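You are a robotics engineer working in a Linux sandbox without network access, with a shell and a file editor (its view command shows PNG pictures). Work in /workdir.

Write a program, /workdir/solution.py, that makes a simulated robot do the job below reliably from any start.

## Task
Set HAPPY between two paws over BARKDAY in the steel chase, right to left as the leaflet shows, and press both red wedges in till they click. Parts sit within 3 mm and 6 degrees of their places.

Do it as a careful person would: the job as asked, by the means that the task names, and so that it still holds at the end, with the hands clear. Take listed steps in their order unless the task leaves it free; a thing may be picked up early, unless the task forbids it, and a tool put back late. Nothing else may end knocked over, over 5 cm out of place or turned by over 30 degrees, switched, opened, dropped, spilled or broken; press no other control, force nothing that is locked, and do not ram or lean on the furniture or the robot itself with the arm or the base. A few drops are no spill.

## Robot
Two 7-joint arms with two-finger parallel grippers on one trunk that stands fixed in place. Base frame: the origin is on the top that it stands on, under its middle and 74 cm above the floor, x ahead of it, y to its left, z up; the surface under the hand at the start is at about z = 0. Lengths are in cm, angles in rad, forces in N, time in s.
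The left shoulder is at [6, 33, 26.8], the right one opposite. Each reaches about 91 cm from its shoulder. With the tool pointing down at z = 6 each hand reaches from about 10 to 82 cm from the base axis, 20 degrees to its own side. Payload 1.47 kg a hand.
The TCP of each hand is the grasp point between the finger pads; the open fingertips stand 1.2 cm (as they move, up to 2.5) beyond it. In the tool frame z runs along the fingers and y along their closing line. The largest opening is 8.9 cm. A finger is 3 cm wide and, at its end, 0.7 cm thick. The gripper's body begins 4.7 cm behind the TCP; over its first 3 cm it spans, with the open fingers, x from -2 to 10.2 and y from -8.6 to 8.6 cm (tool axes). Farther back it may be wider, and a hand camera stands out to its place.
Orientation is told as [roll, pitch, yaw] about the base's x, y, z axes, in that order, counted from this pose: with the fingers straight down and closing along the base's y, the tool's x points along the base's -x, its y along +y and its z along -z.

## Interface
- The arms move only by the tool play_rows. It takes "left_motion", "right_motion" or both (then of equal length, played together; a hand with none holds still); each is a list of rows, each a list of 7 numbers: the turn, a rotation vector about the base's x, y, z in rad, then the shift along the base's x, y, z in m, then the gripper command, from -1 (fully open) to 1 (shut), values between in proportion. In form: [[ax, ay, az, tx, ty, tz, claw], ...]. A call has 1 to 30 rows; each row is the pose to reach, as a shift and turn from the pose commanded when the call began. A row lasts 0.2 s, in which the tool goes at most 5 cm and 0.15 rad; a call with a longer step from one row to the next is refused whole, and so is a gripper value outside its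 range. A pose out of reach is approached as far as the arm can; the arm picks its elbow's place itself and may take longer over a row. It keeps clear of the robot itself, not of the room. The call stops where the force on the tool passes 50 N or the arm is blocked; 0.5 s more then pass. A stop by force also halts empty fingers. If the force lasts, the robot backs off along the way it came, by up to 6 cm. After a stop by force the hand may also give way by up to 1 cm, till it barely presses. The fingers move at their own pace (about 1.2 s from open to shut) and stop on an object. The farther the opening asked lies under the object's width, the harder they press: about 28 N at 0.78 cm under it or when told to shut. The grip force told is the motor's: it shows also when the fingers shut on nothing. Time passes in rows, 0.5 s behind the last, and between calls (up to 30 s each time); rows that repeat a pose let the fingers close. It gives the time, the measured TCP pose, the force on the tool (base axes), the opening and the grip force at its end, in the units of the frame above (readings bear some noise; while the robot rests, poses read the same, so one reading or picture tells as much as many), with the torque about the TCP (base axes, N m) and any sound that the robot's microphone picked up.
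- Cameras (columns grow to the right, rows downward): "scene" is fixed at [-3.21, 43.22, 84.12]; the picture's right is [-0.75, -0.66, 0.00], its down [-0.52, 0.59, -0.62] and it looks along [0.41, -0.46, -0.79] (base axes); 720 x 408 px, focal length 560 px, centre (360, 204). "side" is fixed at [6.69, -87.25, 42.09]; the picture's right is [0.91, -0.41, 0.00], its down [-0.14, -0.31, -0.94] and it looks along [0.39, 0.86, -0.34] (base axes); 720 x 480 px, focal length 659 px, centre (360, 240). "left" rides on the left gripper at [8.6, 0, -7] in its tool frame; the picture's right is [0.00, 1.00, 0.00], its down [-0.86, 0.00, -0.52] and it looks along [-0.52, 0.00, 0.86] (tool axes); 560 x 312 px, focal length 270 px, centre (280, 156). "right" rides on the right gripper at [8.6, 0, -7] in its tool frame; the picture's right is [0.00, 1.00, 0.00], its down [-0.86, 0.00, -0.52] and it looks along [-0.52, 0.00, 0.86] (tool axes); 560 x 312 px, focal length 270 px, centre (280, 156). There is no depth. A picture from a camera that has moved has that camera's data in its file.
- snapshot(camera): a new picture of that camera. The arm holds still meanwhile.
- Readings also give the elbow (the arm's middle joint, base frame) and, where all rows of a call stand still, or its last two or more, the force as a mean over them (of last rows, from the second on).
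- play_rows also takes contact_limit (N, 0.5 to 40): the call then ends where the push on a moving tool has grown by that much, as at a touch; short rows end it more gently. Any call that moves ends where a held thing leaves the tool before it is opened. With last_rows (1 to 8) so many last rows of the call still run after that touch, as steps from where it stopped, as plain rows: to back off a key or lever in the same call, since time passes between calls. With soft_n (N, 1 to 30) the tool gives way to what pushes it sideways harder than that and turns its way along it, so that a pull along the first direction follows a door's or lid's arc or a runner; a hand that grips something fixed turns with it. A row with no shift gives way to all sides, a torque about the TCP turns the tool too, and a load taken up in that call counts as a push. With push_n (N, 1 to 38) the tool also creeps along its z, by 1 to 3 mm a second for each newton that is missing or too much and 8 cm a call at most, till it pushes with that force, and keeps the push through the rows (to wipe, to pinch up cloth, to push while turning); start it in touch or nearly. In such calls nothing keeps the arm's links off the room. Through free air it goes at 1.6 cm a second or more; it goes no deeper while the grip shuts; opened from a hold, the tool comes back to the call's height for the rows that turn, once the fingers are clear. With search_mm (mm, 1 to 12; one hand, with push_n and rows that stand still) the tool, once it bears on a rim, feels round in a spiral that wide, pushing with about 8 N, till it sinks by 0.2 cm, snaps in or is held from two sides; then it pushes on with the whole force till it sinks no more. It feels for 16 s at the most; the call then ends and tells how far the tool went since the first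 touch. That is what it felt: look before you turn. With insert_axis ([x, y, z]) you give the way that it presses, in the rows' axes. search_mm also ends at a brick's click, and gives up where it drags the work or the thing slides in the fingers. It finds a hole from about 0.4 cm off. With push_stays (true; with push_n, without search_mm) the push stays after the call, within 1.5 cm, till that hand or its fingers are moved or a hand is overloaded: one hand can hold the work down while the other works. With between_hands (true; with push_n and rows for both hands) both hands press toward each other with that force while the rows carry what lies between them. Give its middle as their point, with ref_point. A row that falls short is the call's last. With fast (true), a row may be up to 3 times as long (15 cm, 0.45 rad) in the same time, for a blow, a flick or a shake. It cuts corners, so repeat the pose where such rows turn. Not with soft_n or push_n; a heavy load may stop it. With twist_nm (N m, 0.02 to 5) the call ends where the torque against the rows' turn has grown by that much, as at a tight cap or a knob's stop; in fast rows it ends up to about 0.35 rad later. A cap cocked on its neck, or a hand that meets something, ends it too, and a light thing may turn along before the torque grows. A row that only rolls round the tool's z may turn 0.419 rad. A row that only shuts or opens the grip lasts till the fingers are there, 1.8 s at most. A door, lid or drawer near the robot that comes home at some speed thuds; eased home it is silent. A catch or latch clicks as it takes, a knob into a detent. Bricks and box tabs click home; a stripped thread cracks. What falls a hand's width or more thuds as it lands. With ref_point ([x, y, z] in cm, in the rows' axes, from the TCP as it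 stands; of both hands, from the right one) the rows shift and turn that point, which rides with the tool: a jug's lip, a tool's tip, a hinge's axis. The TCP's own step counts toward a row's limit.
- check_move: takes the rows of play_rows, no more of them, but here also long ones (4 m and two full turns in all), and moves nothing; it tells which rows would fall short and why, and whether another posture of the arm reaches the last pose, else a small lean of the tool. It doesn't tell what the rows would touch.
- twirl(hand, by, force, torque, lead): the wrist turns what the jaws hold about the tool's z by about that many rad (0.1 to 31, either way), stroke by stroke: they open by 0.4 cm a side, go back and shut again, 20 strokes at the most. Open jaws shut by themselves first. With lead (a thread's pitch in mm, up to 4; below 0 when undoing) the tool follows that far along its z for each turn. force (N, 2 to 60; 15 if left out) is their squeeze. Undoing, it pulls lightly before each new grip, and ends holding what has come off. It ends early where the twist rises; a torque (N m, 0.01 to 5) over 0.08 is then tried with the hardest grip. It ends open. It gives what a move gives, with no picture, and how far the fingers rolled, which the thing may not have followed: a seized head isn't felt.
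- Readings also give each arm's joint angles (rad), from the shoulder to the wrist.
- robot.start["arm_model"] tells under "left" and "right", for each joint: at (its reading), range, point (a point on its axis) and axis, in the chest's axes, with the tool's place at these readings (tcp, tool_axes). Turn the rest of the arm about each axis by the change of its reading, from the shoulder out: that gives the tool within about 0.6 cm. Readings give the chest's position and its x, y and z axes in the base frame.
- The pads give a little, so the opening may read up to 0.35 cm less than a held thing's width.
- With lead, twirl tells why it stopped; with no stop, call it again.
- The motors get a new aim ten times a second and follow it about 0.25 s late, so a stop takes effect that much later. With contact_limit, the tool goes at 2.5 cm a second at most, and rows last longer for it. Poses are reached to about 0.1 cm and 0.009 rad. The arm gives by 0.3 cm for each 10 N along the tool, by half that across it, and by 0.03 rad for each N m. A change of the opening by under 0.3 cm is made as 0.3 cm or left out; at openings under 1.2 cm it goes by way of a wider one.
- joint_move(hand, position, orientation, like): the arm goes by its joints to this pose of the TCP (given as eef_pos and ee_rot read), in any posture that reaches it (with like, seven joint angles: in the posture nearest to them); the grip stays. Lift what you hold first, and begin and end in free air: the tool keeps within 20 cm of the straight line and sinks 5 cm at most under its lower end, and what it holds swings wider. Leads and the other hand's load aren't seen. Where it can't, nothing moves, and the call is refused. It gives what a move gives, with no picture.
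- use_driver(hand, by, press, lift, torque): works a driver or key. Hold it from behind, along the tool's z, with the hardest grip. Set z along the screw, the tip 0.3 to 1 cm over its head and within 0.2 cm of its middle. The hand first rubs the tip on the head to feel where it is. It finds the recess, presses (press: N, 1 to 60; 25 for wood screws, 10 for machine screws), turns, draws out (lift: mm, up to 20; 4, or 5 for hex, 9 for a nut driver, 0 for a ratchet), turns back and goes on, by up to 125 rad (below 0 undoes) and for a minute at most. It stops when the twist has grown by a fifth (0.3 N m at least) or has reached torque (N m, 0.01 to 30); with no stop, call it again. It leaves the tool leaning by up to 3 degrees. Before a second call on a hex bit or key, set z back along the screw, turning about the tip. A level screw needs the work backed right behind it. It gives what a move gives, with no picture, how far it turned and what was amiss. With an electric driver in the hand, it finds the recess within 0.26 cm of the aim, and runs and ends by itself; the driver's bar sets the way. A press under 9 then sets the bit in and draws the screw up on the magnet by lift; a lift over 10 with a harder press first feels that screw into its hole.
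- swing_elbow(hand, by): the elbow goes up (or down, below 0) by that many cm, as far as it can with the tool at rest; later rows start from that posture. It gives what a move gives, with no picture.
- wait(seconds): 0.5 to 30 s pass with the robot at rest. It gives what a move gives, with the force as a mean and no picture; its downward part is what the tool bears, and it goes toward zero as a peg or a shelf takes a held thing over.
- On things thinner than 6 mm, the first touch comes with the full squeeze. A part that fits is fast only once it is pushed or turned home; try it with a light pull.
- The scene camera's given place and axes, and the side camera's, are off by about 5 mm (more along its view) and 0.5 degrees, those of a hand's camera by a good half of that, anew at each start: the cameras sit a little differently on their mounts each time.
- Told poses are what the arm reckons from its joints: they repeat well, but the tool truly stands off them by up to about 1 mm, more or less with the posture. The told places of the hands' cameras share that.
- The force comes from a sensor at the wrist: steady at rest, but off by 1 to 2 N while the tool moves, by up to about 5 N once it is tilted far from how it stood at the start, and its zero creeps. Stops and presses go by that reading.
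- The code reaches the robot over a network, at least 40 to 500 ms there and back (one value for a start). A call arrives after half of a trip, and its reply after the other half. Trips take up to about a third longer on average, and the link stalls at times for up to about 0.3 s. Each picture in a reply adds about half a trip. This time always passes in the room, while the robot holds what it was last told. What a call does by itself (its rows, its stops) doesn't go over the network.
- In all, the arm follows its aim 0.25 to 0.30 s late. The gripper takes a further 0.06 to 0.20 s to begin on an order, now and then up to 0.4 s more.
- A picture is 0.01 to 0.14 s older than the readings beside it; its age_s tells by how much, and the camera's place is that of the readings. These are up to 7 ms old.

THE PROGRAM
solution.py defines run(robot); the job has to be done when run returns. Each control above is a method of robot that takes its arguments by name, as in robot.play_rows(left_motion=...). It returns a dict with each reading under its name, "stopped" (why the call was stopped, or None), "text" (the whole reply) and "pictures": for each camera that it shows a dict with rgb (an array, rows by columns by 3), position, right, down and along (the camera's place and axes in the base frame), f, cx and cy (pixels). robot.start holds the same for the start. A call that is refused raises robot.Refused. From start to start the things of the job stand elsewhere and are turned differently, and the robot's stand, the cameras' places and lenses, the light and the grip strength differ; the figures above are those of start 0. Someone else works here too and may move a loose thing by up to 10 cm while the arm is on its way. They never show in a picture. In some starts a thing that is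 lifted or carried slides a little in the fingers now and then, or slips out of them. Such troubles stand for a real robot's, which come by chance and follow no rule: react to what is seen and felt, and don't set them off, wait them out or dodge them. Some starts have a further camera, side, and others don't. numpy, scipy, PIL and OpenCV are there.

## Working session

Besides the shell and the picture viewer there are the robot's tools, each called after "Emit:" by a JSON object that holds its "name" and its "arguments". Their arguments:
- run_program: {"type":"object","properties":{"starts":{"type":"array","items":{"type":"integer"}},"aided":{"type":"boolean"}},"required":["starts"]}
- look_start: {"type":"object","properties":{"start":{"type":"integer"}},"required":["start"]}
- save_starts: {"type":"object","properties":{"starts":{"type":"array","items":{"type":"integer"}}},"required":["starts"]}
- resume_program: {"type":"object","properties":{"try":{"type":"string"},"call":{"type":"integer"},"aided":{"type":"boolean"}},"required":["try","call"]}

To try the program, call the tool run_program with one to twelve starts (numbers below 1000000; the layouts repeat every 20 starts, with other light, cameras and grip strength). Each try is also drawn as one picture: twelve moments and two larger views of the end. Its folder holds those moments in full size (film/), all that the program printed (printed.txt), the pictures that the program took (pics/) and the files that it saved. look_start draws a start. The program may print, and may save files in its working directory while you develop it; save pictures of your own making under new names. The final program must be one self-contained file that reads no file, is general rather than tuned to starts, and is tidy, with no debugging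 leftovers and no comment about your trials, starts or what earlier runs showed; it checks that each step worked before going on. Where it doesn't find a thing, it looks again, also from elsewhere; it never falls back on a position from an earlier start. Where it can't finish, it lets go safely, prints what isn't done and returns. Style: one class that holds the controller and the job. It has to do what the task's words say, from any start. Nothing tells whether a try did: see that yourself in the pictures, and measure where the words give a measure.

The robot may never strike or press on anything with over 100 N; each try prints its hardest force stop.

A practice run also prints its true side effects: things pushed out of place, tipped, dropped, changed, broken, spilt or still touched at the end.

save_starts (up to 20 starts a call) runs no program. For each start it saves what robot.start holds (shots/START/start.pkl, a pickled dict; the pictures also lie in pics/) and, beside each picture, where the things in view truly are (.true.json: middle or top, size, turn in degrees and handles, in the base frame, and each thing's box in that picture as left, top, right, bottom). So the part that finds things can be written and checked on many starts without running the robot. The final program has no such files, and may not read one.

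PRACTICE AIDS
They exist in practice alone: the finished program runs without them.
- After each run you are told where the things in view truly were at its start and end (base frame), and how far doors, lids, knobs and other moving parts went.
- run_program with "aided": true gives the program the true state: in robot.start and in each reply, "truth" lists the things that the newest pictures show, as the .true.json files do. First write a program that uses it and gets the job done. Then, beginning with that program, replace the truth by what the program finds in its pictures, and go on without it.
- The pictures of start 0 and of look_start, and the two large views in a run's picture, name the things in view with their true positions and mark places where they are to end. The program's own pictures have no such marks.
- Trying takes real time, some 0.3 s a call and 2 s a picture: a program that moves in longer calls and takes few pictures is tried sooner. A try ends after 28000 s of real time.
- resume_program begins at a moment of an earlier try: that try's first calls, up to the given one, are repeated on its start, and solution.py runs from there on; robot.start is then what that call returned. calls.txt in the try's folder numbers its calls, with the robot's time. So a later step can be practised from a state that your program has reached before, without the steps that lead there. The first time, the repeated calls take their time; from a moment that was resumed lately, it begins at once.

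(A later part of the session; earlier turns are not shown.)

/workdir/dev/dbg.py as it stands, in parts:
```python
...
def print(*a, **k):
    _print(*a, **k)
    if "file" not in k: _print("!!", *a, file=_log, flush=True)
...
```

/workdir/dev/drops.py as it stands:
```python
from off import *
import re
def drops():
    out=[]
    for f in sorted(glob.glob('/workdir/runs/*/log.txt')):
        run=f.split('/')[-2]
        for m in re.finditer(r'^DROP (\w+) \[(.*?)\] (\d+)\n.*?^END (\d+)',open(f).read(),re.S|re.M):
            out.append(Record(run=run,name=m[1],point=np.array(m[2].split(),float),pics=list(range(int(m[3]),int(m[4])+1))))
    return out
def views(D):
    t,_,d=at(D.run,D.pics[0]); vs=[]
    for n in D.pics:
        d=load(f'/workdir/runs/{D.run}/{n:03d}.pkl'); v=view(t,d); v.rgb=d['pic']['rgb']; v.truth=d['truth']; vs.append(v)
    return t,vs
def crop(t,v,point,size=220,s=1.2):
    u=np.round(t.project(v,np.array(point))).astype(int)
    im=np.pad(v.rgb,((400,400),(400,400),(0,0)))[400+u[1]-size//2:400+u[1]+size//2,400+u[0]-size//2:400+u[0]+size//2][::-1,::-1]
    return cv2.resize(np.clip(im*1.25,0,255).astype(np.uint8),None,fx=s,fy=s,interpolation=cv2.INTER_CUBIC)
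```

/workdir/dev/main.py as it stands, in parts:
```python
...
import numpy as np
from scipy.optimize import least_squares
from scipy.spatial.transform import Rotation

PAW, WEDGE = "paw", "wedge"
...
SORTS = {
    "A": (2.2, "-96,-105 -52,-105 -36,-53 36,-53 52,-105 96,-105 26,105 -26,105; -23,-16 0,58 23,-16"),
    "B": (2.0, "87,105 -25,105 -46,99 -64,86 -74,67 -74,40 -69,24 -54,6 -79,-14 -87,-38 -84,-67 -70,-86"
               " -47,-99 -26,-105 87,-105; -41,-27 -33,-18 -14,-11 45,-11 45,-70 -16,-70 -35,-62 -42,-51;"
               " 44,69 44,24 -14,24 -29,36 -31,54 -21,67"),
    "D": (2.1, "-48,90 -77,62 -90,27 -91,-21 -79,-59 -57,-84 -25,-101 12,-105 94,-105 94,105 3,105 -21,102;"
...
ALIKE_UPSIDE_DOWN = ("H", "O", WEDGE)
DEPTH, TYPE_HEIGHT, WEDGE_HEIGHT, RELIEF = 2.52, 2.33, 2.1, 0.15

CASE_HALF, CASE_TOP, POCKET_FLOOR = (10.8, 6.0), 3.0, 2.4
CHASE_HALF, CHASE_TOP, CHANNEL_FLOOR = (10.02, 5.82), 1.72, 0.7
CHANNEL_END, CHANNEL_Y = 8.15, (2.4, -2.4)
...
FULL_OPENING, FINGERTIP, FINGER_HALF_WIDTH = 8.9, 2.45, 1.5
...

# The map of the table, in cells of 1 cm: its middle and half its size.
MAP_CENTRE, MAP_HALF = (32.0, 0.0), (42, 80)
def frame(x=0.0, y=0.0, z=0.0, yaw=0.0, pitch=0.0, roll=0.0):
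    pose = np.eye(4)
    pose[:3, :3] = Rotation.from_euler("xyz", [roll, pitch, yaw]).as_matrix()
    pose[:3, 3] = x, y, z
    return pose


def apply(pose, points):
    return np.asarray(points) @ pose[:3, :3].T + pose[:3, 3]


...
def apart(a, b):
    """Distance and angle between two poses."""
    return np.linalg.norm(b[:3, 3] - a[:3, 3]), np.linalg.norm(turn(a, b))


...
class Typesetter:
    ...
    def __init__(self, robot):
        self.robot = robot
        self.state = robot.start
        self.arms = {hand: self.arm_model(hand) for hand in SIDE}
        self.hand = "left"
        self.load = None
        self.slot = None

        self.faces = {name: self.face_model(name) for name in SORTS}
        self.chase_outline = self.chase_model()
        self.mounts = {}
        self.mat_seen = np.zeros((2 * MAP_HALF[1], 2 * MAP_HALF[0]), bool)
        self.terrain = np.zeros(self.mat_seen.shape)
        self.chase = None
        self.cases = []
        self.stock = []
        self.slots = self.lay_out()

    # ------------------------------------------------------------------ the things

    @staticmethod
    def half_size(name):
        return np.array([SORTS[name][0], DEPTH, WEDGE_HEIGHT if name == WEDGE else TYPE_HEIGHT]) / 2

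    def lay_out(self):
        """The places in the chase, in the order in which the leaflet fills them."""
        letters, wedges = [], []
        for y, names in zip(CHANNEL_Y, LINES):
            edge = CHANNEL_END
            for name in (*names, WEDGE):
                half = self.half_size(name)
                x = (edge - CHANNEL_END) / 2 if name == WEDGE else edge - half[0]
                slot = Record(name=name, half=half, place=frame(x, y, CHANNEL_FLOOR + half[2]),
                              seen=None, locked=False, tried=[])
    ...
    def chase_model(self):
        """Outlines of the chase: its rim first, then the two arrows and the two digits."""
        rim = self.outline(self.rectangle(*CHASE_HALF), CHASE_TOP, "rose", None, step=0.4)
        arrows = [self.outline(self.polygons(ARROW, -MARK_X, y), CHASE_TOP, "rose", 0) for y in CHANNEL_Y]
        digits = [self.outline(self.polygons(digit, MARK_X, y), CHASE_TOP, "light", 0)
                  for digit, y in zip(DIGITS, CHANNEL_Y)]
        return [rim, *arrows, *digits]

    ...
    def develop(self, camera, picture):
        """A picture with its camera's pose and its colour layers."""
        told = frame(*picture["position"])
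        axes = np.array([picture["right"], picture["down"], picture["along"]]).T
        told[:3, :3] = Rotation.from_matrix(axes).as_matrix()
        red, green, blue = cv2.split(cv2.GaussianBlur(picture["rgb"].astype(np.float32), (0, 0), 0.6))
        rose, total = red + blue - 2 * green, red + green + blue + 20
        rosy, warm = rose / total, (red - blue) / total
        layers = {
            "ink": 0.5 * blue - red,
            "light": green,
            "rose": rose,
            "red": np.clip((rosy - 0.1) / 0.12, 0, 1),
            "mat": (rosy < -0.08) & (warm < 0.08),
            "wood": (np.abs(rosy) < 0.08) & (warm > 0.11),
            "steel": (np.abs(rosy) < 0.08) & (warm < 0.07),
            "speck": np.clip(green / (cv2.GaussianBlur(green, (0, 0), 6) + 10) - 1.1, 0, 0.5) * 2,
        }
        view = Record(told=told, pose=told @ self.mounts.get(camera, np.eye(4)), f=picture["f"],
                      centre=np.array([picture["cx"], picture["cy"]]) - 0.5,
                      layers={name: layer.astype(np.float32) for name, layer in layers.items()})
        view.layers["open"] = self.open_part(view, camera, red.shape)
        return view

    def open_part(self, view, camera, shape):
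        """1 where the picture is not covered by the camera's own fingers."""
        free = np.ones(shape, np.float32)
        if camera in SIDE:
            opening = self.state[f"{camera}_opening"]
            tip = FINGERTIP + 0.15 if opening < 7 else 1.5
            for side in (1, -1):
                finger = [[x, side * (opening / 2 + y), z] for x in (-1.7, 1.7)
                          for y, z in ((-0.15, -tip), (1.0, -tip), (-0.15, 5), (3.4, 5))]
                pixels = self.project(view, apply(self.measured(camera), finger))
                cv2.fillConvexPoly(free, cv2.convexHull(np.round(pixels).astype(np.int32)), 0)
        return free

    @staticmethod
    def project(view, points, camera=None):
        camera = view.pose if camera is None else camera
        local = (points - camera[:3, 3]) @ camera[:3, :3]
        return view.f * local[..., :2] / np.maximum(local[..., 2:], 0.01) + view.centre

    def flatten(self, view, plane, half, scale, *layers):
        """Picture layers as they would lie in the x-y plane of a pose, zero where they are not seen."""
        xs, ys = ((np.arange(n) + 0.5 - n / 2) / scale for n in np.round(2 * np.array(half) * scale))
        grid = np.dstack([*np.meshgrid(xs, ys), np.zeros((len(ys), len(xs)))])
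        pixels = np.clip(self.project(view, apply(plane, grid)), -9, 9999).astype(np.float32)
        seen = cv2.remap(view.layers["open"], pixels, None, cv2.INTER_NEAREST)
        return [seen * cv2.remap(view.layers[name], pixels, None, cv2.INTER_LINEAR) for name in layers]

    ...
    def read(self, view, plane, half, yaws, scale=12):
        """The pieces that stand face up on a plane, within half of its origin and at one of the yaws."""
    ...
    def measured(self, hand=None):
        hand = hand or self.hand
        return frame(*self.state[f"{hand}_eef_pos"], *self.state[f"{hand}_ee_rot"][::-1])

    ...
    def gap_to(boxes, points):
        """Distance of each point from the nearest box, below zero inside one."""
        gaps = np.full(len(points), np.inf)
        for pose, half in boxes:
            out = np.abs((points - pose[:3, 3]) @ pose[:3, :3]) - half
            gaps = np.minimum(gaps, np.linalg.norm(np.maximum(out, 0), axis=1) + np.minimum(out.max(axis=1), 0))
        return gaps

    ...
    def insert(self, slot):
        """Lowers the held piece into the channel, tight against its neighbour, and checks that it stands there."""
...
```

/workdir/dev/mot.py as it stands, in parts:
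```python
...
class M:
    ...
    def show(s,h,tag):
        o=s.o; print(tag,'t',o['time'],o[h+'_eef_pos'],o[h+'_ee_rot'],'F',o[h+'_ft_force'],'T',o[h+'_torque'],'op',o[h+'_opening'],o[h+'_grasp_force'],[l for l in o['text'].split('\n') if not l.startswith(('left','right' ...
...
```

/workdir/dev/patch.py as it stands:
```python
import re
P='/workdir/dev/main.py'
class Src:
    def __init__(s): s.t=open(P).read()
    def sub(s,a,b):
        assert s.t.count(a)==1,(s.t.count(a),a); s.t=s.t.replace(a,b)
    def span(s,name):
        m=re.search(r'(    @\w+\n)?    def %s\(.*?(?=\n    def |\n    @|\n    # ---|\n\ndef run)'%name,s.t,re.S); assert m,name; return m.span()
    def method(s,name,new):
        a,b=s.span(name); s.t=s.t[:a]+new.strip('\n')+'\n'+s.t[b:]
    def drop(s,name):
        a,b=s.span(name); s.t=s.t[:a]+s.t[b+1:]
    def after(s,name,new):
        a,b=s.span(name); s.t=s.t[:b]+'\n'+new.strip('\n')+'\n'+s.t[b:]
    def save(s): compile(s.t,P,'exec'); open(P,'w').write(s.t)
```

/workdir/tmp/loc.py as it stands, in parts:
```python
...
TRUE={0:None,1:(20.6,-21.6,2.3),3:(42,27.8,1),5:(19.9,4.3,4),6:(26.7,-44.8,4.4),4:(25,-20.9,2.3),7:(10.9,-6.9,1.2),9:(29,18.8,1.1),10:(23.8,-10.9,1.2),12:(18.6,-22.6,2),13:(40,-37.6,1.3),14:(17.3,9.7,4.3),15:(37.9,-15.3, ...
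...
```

View /workdir/tmp/a.png

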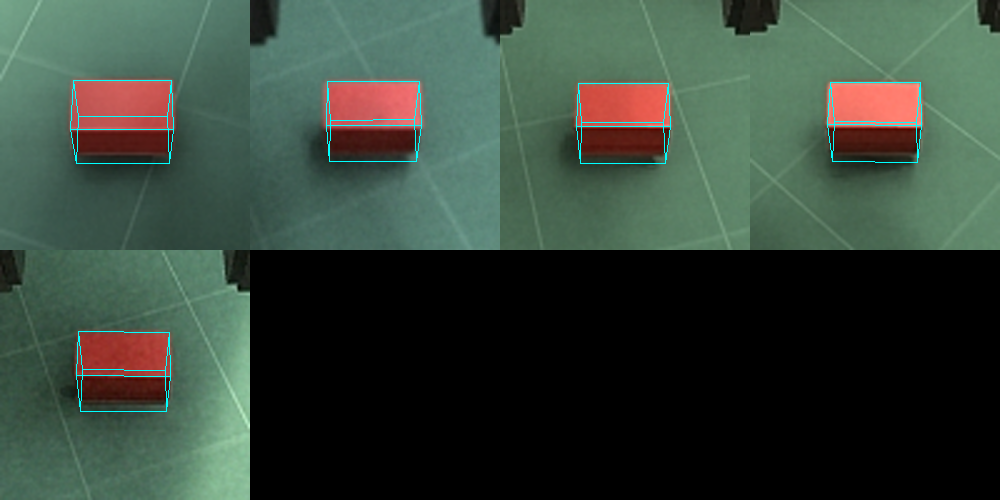

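```bash
cd /workdir; export PYTHONPATH=dev:$PYTHONPATH; cp dev/main.py dev/main_v3a.py; python - <<'EOF'
from patch import Src
s=Src()
s.sub('''from scipy.optimize import least_squares
''','''from scipy.ndimage import gaussian_filter
from scipy.optimize import least_squares
''')
s.sub('''DEPTH, TYPE_HEIGHT, WEDGE_HEIGHT, RELIEF = 2.52, 2.33, 2.1, 0.15
''','''DEPTH, TYPE_HEIGHT, WEDGE_HEIGHT, RELIEF = 2.52, 2.33, 2.1, 0.15
BEVEL = (0.35, 0.55)  # width and height of the cuts at the foot of a wedge
QUARTER_TURNS = np.round(Rotation.create_group("O").as_matrix())
''')
s.sub('''        self.chase_outline = self.chase_model()
''','''        self.blocks = {name: self.block_model(name) for name in SORTS}
        self.chase_outline = self.chase_model()
        self.random = np.random.default_rng(0)
''')
s.after('face_model','''
    def block_model(self, name):
        """The edges of a piece's body: the two ends of each, and the normals of the two sides that meet in it."""
        x, y, z = self.half_size(name)
        if name == WEDGE:
            half = [(x, z), (x, BEVEL[1] - z), (x - BEVEL[0], -z)]
        else:
            half = [(x, z - RELIEF), (x, -z)]
        ring = np.array([(a, 0, b) for a, b in half] + [(-a, 0, b) for a, b in half[::-1]])
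        ahead, caps = np.roll(ring, -1, axis=0), np.array([[0, y, 0], [0, -y, 0]])
        sides = np.cross(ahead - ring, [0, 1, 0])
        edges = [(a + caps[0], a + caps[1], n, m) for a, n, m in zip(ring, sides, np.roll(sides, 1, axis=0))]
        edges += [(a + cap, b + cap, n, cap) for cap in caps for a, b, n in zip(ring, ahead, sides)]
        return Record(ends=np.array(edges)[:, :2], normals=np.array(edges)[:, 2:])
''')
s.sub('''        view = Record(told=told, pose=told @ self.mounts.get(camera, np.eye(4)), f=picture["f"],
                      centre=np.array([picture["cx"], picture["cy"]]) - 0.5,
''','''        view = Record(told=told, pose=told @ self.mounts.get(camera, np.eye(4)), f=picture["f"],
                      centre=np.array([picture["cx"], picture["cy"]]) - 0.5, rgb=picture["rgb"],
''')
s.sub('''            "light": green,
''','''            "light": green,
            "tone": np.log(red + 25),
''')
s.method('open_part','''
    def open_part(self, view, camera, shape):
        """1 where the picture is not covered by the camera's own fingers, and not at its very rim."""
        free = np.pad(np.ones(np.subtract(shape, 2), np.float32), 1)
        opening = self.state[f"{camera}_opening"]
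        tip = FINGERTIP + 0.15 if opening < 7 else 1.5
        for side in (1, -1):
            finger = [[x, side * (opening / 2 + y), z] for x in (-1.7, 1.7)
                      for y, z in ((-0.15, -tip), (1.0, -tip), (-0.15, 5), (3.4, 5))]
            pixels = self.project(view, apply(self.measured(camera), finger))
            cv2.fillConvexPoly(free, cv2.convexHull(np.round(pixels).astype(np.int32)), 0)
        return free
''')
s.after('project','''
    @staticmethod
    def sample(layer, pixels):
        columns, rows = (np.clip(np.round(pixels[..., k]), 0, layer.shape[1 - k] - 1).astype(int) for k in (0, 1))
        return layer[rows, columns]
''')
s.after('spot','''
    # ------------------------------------------------------------------ finding a piece that lies anyhow

    def haunts(self, views, name, centre, half):
        """Random points in a patch of the table where the middle of a stray piece could be, going by colour."""
        points = self.random.uniform([*np.subtract(centre, half), 0.6], [*np.add(centre, half), 6.5], (200000, 3))
        shown = coloured = 0
        for view in views:
            pixels = self.project(view, points)
            colour = cv2.GaussianBlur(view.layers["red" if name == WEDGE else "wood"], (0, 0), 90 / view.pose[2, 3])
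            seen = self.sample(view.layers["open"], pixels)
            shown, coloured = shown + seen, coloured + seen * (self.sample(colour, pixels) > 0.3)
        points = points[(coloured > 0.7 * shown) & (coloured >= min(3, len(views) - 1))]
        return points[self.can_rest(points)]

    def can_rest(self, points):
        """Whether a piece can lie with its middle at each point: on something, and in nothing that is known."""
        pieces = self.gap_to(self.known_pieces(), points)
        cases = self.gap_to([(case, (*CASE_HALF, CASE_TOP)) for case in self.cases], points)
        chase = self.gap_to([(self.chase, (*CHASE_HALF, CHANNEL_FLOOR))], points)
        support = np.min([pieces, cases, chase - (CHASE_TOP - CHANNEL_FLOOR), points[:, 2]], axis=0)
        return (np.min([pieces, cases + 0.2, chase, points[:, 2]], axis=0) > 0.6) & (support < 1.8)

    @staticmethod
    def edge_field(view):
        """Per pixel a complex number: its size tells how clear an edge is, its angle is twice the edge's."""
        tones = np.log(cv2.GaussianBlur(view.rgb.astype(np.float32), (0, 0), 0.9) + 25)
        run = (cv2.Sobel(tones, -1, 0, 1) - 1j * cv2.Sobel(tones, -1, 1, 0)) / 8
        return (run ** 2).sum(axis=2) / ((np.abs(run) ** 2).sum(axis=2) + 0.035 ** 2) * view.layers["open"]

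    def block_score(self, views, fields, name, middles, axes):
        """For many poses of a piece: the share of its visible edges that the views show."""
        block = self.blocks[name]
        ends = middles[:, None, None] + np.einsum("nij,ekj->neki", axes, block.ends, optimize=True)
        planes = np.sum(block.normals * block.ends[:, :1], axis=2)
        total, length = 0, 100
        for view, field in zip(views, fields):
            eye = np.einsum("ni,nij->nj", view.pose[:3, 3] - middles, axes)
            visible = (np.tensordot(eye, block.normals, (1, 2)) > planes).any(axis=2)
            pixels = self.project(view, ends).astype(np.float32)
            start, step = pixels[:, :, 0], pixels[:, :, 1] - pixels[:, :, 0]
            run = (step[..., 0] - 1j * step[..., 1]) * visible
            for along in (0.2, 0.5, 0.8):
                probe = start + along * step
                total += np.sum((self.sample(field, probe) * run ** 2).real / (np.abs(run) + 1e-6), axis=1)
                length += np.sum(self.sample(view.layers["open"], probe) * np.abs(run), axis=1)
        return total / length - ~self.can_rest(middles)

    def fit_block(self, views, name, middles, axes, rounds):
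        """Climbs from many poses of a piece to the best one. Returns its score and its pose.

        rounds: (blur of the pictures in pixels, how many poses are kept, size of their steps).
        """
        sharp = [self.edge_field(view) for view in views]
        for blur, keep, step in rounds:
            fields = [gaussian_filter(field, blur) for field in sharp]
            best = np.argsort(-self.block_score(views, fields, name, middles, axes))[:keep]
            middles, axes = middles[best], axes[best]
            for _ in range(6):
                nudges = self.random.normal(0, step, (4000 // len(best), len(best), 6))
                nudges[0] = 0
                spins = Rotation.from_rotvec(0.7 * nudges[..., 3:].reshape(-1, 3)).as_matrix()
                middles, axes = (middles + nudges[..., :3]).reshape(-1, 3), spins @ np.tile(axes, (len(nudges), 1, 1))
                scores = self.block_score(views, fields, name, middles, axes)
                best = scores.reshape(len(nudges), -1).argmax(axis=0) * len(best) + np.arange(len(best))
                middles, axes, scores = middles[best], axes[best], scores[best]
        pose = frame(*middles[scores.argmax()])
        pose[:3, :3] = axes[scores.argmax()]
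        return scores.max(), pose

    def facing_view(self, views, pose):
        """The view that looks most squarely at the top of a piece, or None if none shows it."""
        def squareness(view):
            eye = apply(np.linalg.inv(pose @ frame(z=1.1)), view.pose[:3, 3])
            return eye[2] / np.linalg.norm(eye) * self.flatten(view, pose, (1, 1), 2, "open")[0].min()

        view = max(views, key=squareness)
        return view if squareness(view) > 0.3 else None

    def inkiness(self, views, pose):
        """How strongly the top of a piece is patterned; a top that cannot be seen counts as faintly so."""
        view = self.facing_view(views, pose)
        if view is None:
            return 0.3 - 0.02 * pose[2, 2]
        tones = self.flatten(view, pose @ frame(z=1.1), (0.7, 0.7), 12, "tone")[0]
        return np.mean(np.abs(tones - cv2.GaussianBlur(tones, (0, 0), 4))) * 5

    def recognise(self, views, name, point):
        """The stray piece that fits the views best near a point, or None."""
        places = self.haunts(views, name, point[:2], (6, 6))
        if not len(places):
            return None
        count = min(80000, 10 * len(places))
        tilts = self.random.uniform(-0.8, 0.8, count) * (self.random.random(count) < 0.7)
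        axes = Rotation.from_euler("xz", np.c_[tilts, self.random.uniform(0, 2 * np.pi, count)]).as_matrix()
        axes = axes @ self.random.choice(QUARTER_TURNS, count)
        _, pose = self.fit_block(views, name, self.random.choice(places, count), axes, COARSE + FINE)

        # The body fits nearly as well on any of its sides: the ink, or else a closer fit, tells which it is.
        poses = np.tile(pose, (24, 1, 1))
        poses[:, :3, :3] = pose[:3, :3] @ QUARTER_TURNS
        if name != WEDGE:
            face = max(poses, key=lambda pose: self.inkiness(views, pose))[:3, 2]
            poses = poses[poses[:, :3, 2] @ face > 0.9]
        score, pose = self.fit_block(views, name, poses[:, :3, 3], poses[:, :3, :3], FINE)
        piece = Record(name=name, half=self.half_size(name), pose=pose)
        view = self.facing_view(views, pose)
        if view and pose[2, 2] > 0.7:
            found = self.read(view, pose @ frame(z=-piece.half[2]), (0.3, 0.3), np.arange(4) * np.pi / 2)
            piece = next((other for other in found if apart(other.pose, pose)[0] < 0.7), piece)
        piece.score = score
        return piece
''')
s.sub('''# The map of the table''','''# Rounds of the search for a stray piece, as fit_block() takes them.
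COARSE = ((3.5, 500, 0.18), (2.5, 100, 0.14))
FINE = ((1.5, 30, 0.09), (0.7, 10, 0.04))

# The map of the table''')
s.method('solids','''
    def known_pieces(self, but=None):
        boxes = [(piece.pose, piece.half) for piece in self.stock if piece is not but]
        return boxes + [(self.chase @ slot.seen, slot.half) for slot in self.slots if slot.seen is not None]

    def solids(self, but=None):
        """The known things as boxes: pose of the middle and half size."""
        boxes = [(frame(z=11.5), (10.3, 3.5, 2.8)), (frame(z=20), (5, 5, 20))]
        boxes += [(case, (*CASE_HALF, CASE_TOP)) for case in self.cases]
        if self.chase is not None:
            boxes.append((self.chase, (*CHASE_HALF, CHASE_TOP)))
        return boxes + self.known_pieces(but)
''')
s.save()
EOF
cat > tmp/loc3.py <<'EOF'
import sys; sys.path.insert(0,'/workdir/tmp')
from loc import *
TRUE[0]=(13.5,-8.5,1.2)
ks=[int(a) for a in sys.argv[1:]]
for k,D in enumerate(drops()):
    if k==18 or (ks and k not in ks): continue
    t,vs=views(D); t0=time.time()
    pt=np.array(TRUE[k])+[2,-2,0] if TRUE.get(k) else D.point
    p=t.recognise(vs,D.name,pt); dt=time.time()-t0
    if p is None: print(k,None); continue
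    P=p.pose
    ink=[t.inkiness(vs,P@np.block([[R,np.zeros((3,1))],[np.zeros((1,3)),1]])) for R in [frame(pitch=a,roll=b)[:3,:3] for a,b in ((0,0),(1.57,0),(-1.57,0),(0,1.57),(0,-1.57),(3.14,0))]]
    t.stock.append(p); q=t.recognise(vs,D.name,pt)
    print(k,D.name,p.name,'read' if hasattr(p,'fit') else '    ','%.2f'%p.score,P[:3,3],'up',P[2,:3],'ink',np.array(ink),'%.0fs'%dt,'| false',q and ('%.2f'%q.score,q.pose[:3,3]))
EOF
(python tmp/loc3.py 0 1 2 3 4 5 6 7 8 9 > tmp/o1.txt 2>&1 &) ; python tmp/loc3.py 10 11 12 13 14 15 16 17 19 > tmp/o2.txt 2>&1; sleep 15; cat tmp/o1.txt tmp/o2.txt
```

```text
0 W W      0.83 [ 11.68 -11.79   1.39] up [-1.   -0.03  0.  ] ink [0.97 0.32 0.   0.3  0.09 0.06] 6s | false ('0.45', array([ 19.84, -10.31,   3.82]))
1 B B read 0.79 [ 20.71 -21.62   2.39] up [0.03 0.41 0.91] ink [1.07 0.11 0.3  0.31 0.05 0.32] 5s | false ('0.39', array([ 21.26, -20.79,   4.12]))
2 F F      0.89 [30.59  3.4   1.18] up [ 0. -0. -1.] ink [0.32 0.2  0.12 0.06 0.16 0.02] 6s | false ('0.45', array([27.74,  6.  ,  3.51]))
3 P P      0.81 [42.14 27.93  0.95] up [-0.16 -0.05 -0.99] ink [0.32 0.1  0.3  0.3  0.3  0.04] 4s | false ('0.51', array([42.44, 27.41,  2.67]))
4 R R      0.77 [ 25.05 -20.97   2.47] up [0.06 0.68 0.74] ink [1.72 0.3  0.12 0.31 0.03 0.31] 7s | false ('0.75', array([ 20.7 , -21.54,   2.39]))
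5 A A      0.69 [19.92  4.43  4.02] up [-0.01 -0.9   0.44] ink [1.47 0.19 0.13 0.03 0.32 0.31] 7s | false ('0.35', array([26.07,  6.46,  3.43]))
6 D D      0.70 [ 26.74 -44.66   4.42] up [-0.02 -1.    0.04] ink [1.14 0.13 0.26 0.03 0.32 0.07] 8s | false ('0.41', array([ 24.14, -41.96,   3.99]))
7 paw paw      0.82 [10.91 -6.89  1.17] up [-1.    0.03  0.01] ink [1.19 0.32 0.02 0.09 0.3  0.3 ] 5s | false ('0.38', array([10.83, -7.08,  3.22]))
8 O O      0.80 [28.86 -5.31  1.85] up [-1.   -0.    0.01] ink [1.2  0.32 0.02 0.16 0.13 0.18] 6s | false ('0.35', array([28.63, -5.23,  3.6 ]))
9 Y Y      0.86 [28.96 18.91  1.07] up [-1.    0.06 -0.02] ink [1.08 0.32 0.03 0.1  0.3  0.3 ] 6s | false ('0.40', array([29.22, 19.16,  2.7 ]))
10 Y Y      0.88 [ 23.87 -10.75   1.04] up [ 0.03  0.   -1.  ] ink [0.32 0.3  0.3  0.3  0.08 0.02] 8s | false ('0.61', array([28.79, -5.27,  2.14]))
11 W W read 0.65 [10.87 20.12  1.36] up [-0.02 -0.26  0.97] ink [0.83 0.33 0.3  0.29 0.74 0.32] 6s | false ('0.48', array([11.48, 19.91,  3.74]))
12 B B      0.70 [ 18.5  -22.63   2.07] up [ 0.04 -0.09 -1.  ] ink [0.32 0.13 0.3  0.3  0.28 0.03] 6s | false ('0.52', array([ 23.42, -22.55,   3.64]))
13 Y Y      0.84 [ 39.85 -37.55   1.36] up [-0.01 -1.    0.  ] ink [0.78 0.1  0.09 0.03 0.32 0.07] 5s | false ('0.35', array([ 39.75, -37.6 ,   3.72]))
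14 A A read 0.73 [17.31  9.67  4.27] up [ 0.01 -0.    1.  ] ink [0.87 0.07 0.13 0.23 0.07 0.32] 7s | false ('0.35', array([17.38,  9.5 ,  6.14]))
15 A A      0.83 [ 37.75 -15.43   1.09] up [ 0.   -0.04 -1.  ] ink [0.32 0.3  0.07 0.11 0.1  0.04] 6s | false ('0.35', array([ 37.81, -15.17,   2.87]))
16 A A read 0.82 [ 21.89 -13.17   2.92] up [ 0.02 -0.02  1.  ] ink [0.72 0.07 0.14 0.15 0.23 0.32] 7s | false ('0.48', array([ 30.12, -21.01,   3.63]))
17 F F      0.84 [14.75 -6.09  1.32] up [-0.01  1.   -0.02] ink [0.86 0.3  0.12 0.32 0.05 0.08] 6s | false ('0.69', array([ 21.95, -13.21,   3.  ]))
19 wedge wedge read 0.80 [25.06 -7.81  1.08] up [-0.03 -0.    1.  ] ink [0.19 0.29 0.3  0.3  0.27 0.32] 7s | false ('0.52', array([25.7 , -9.09,  0.75]))
```

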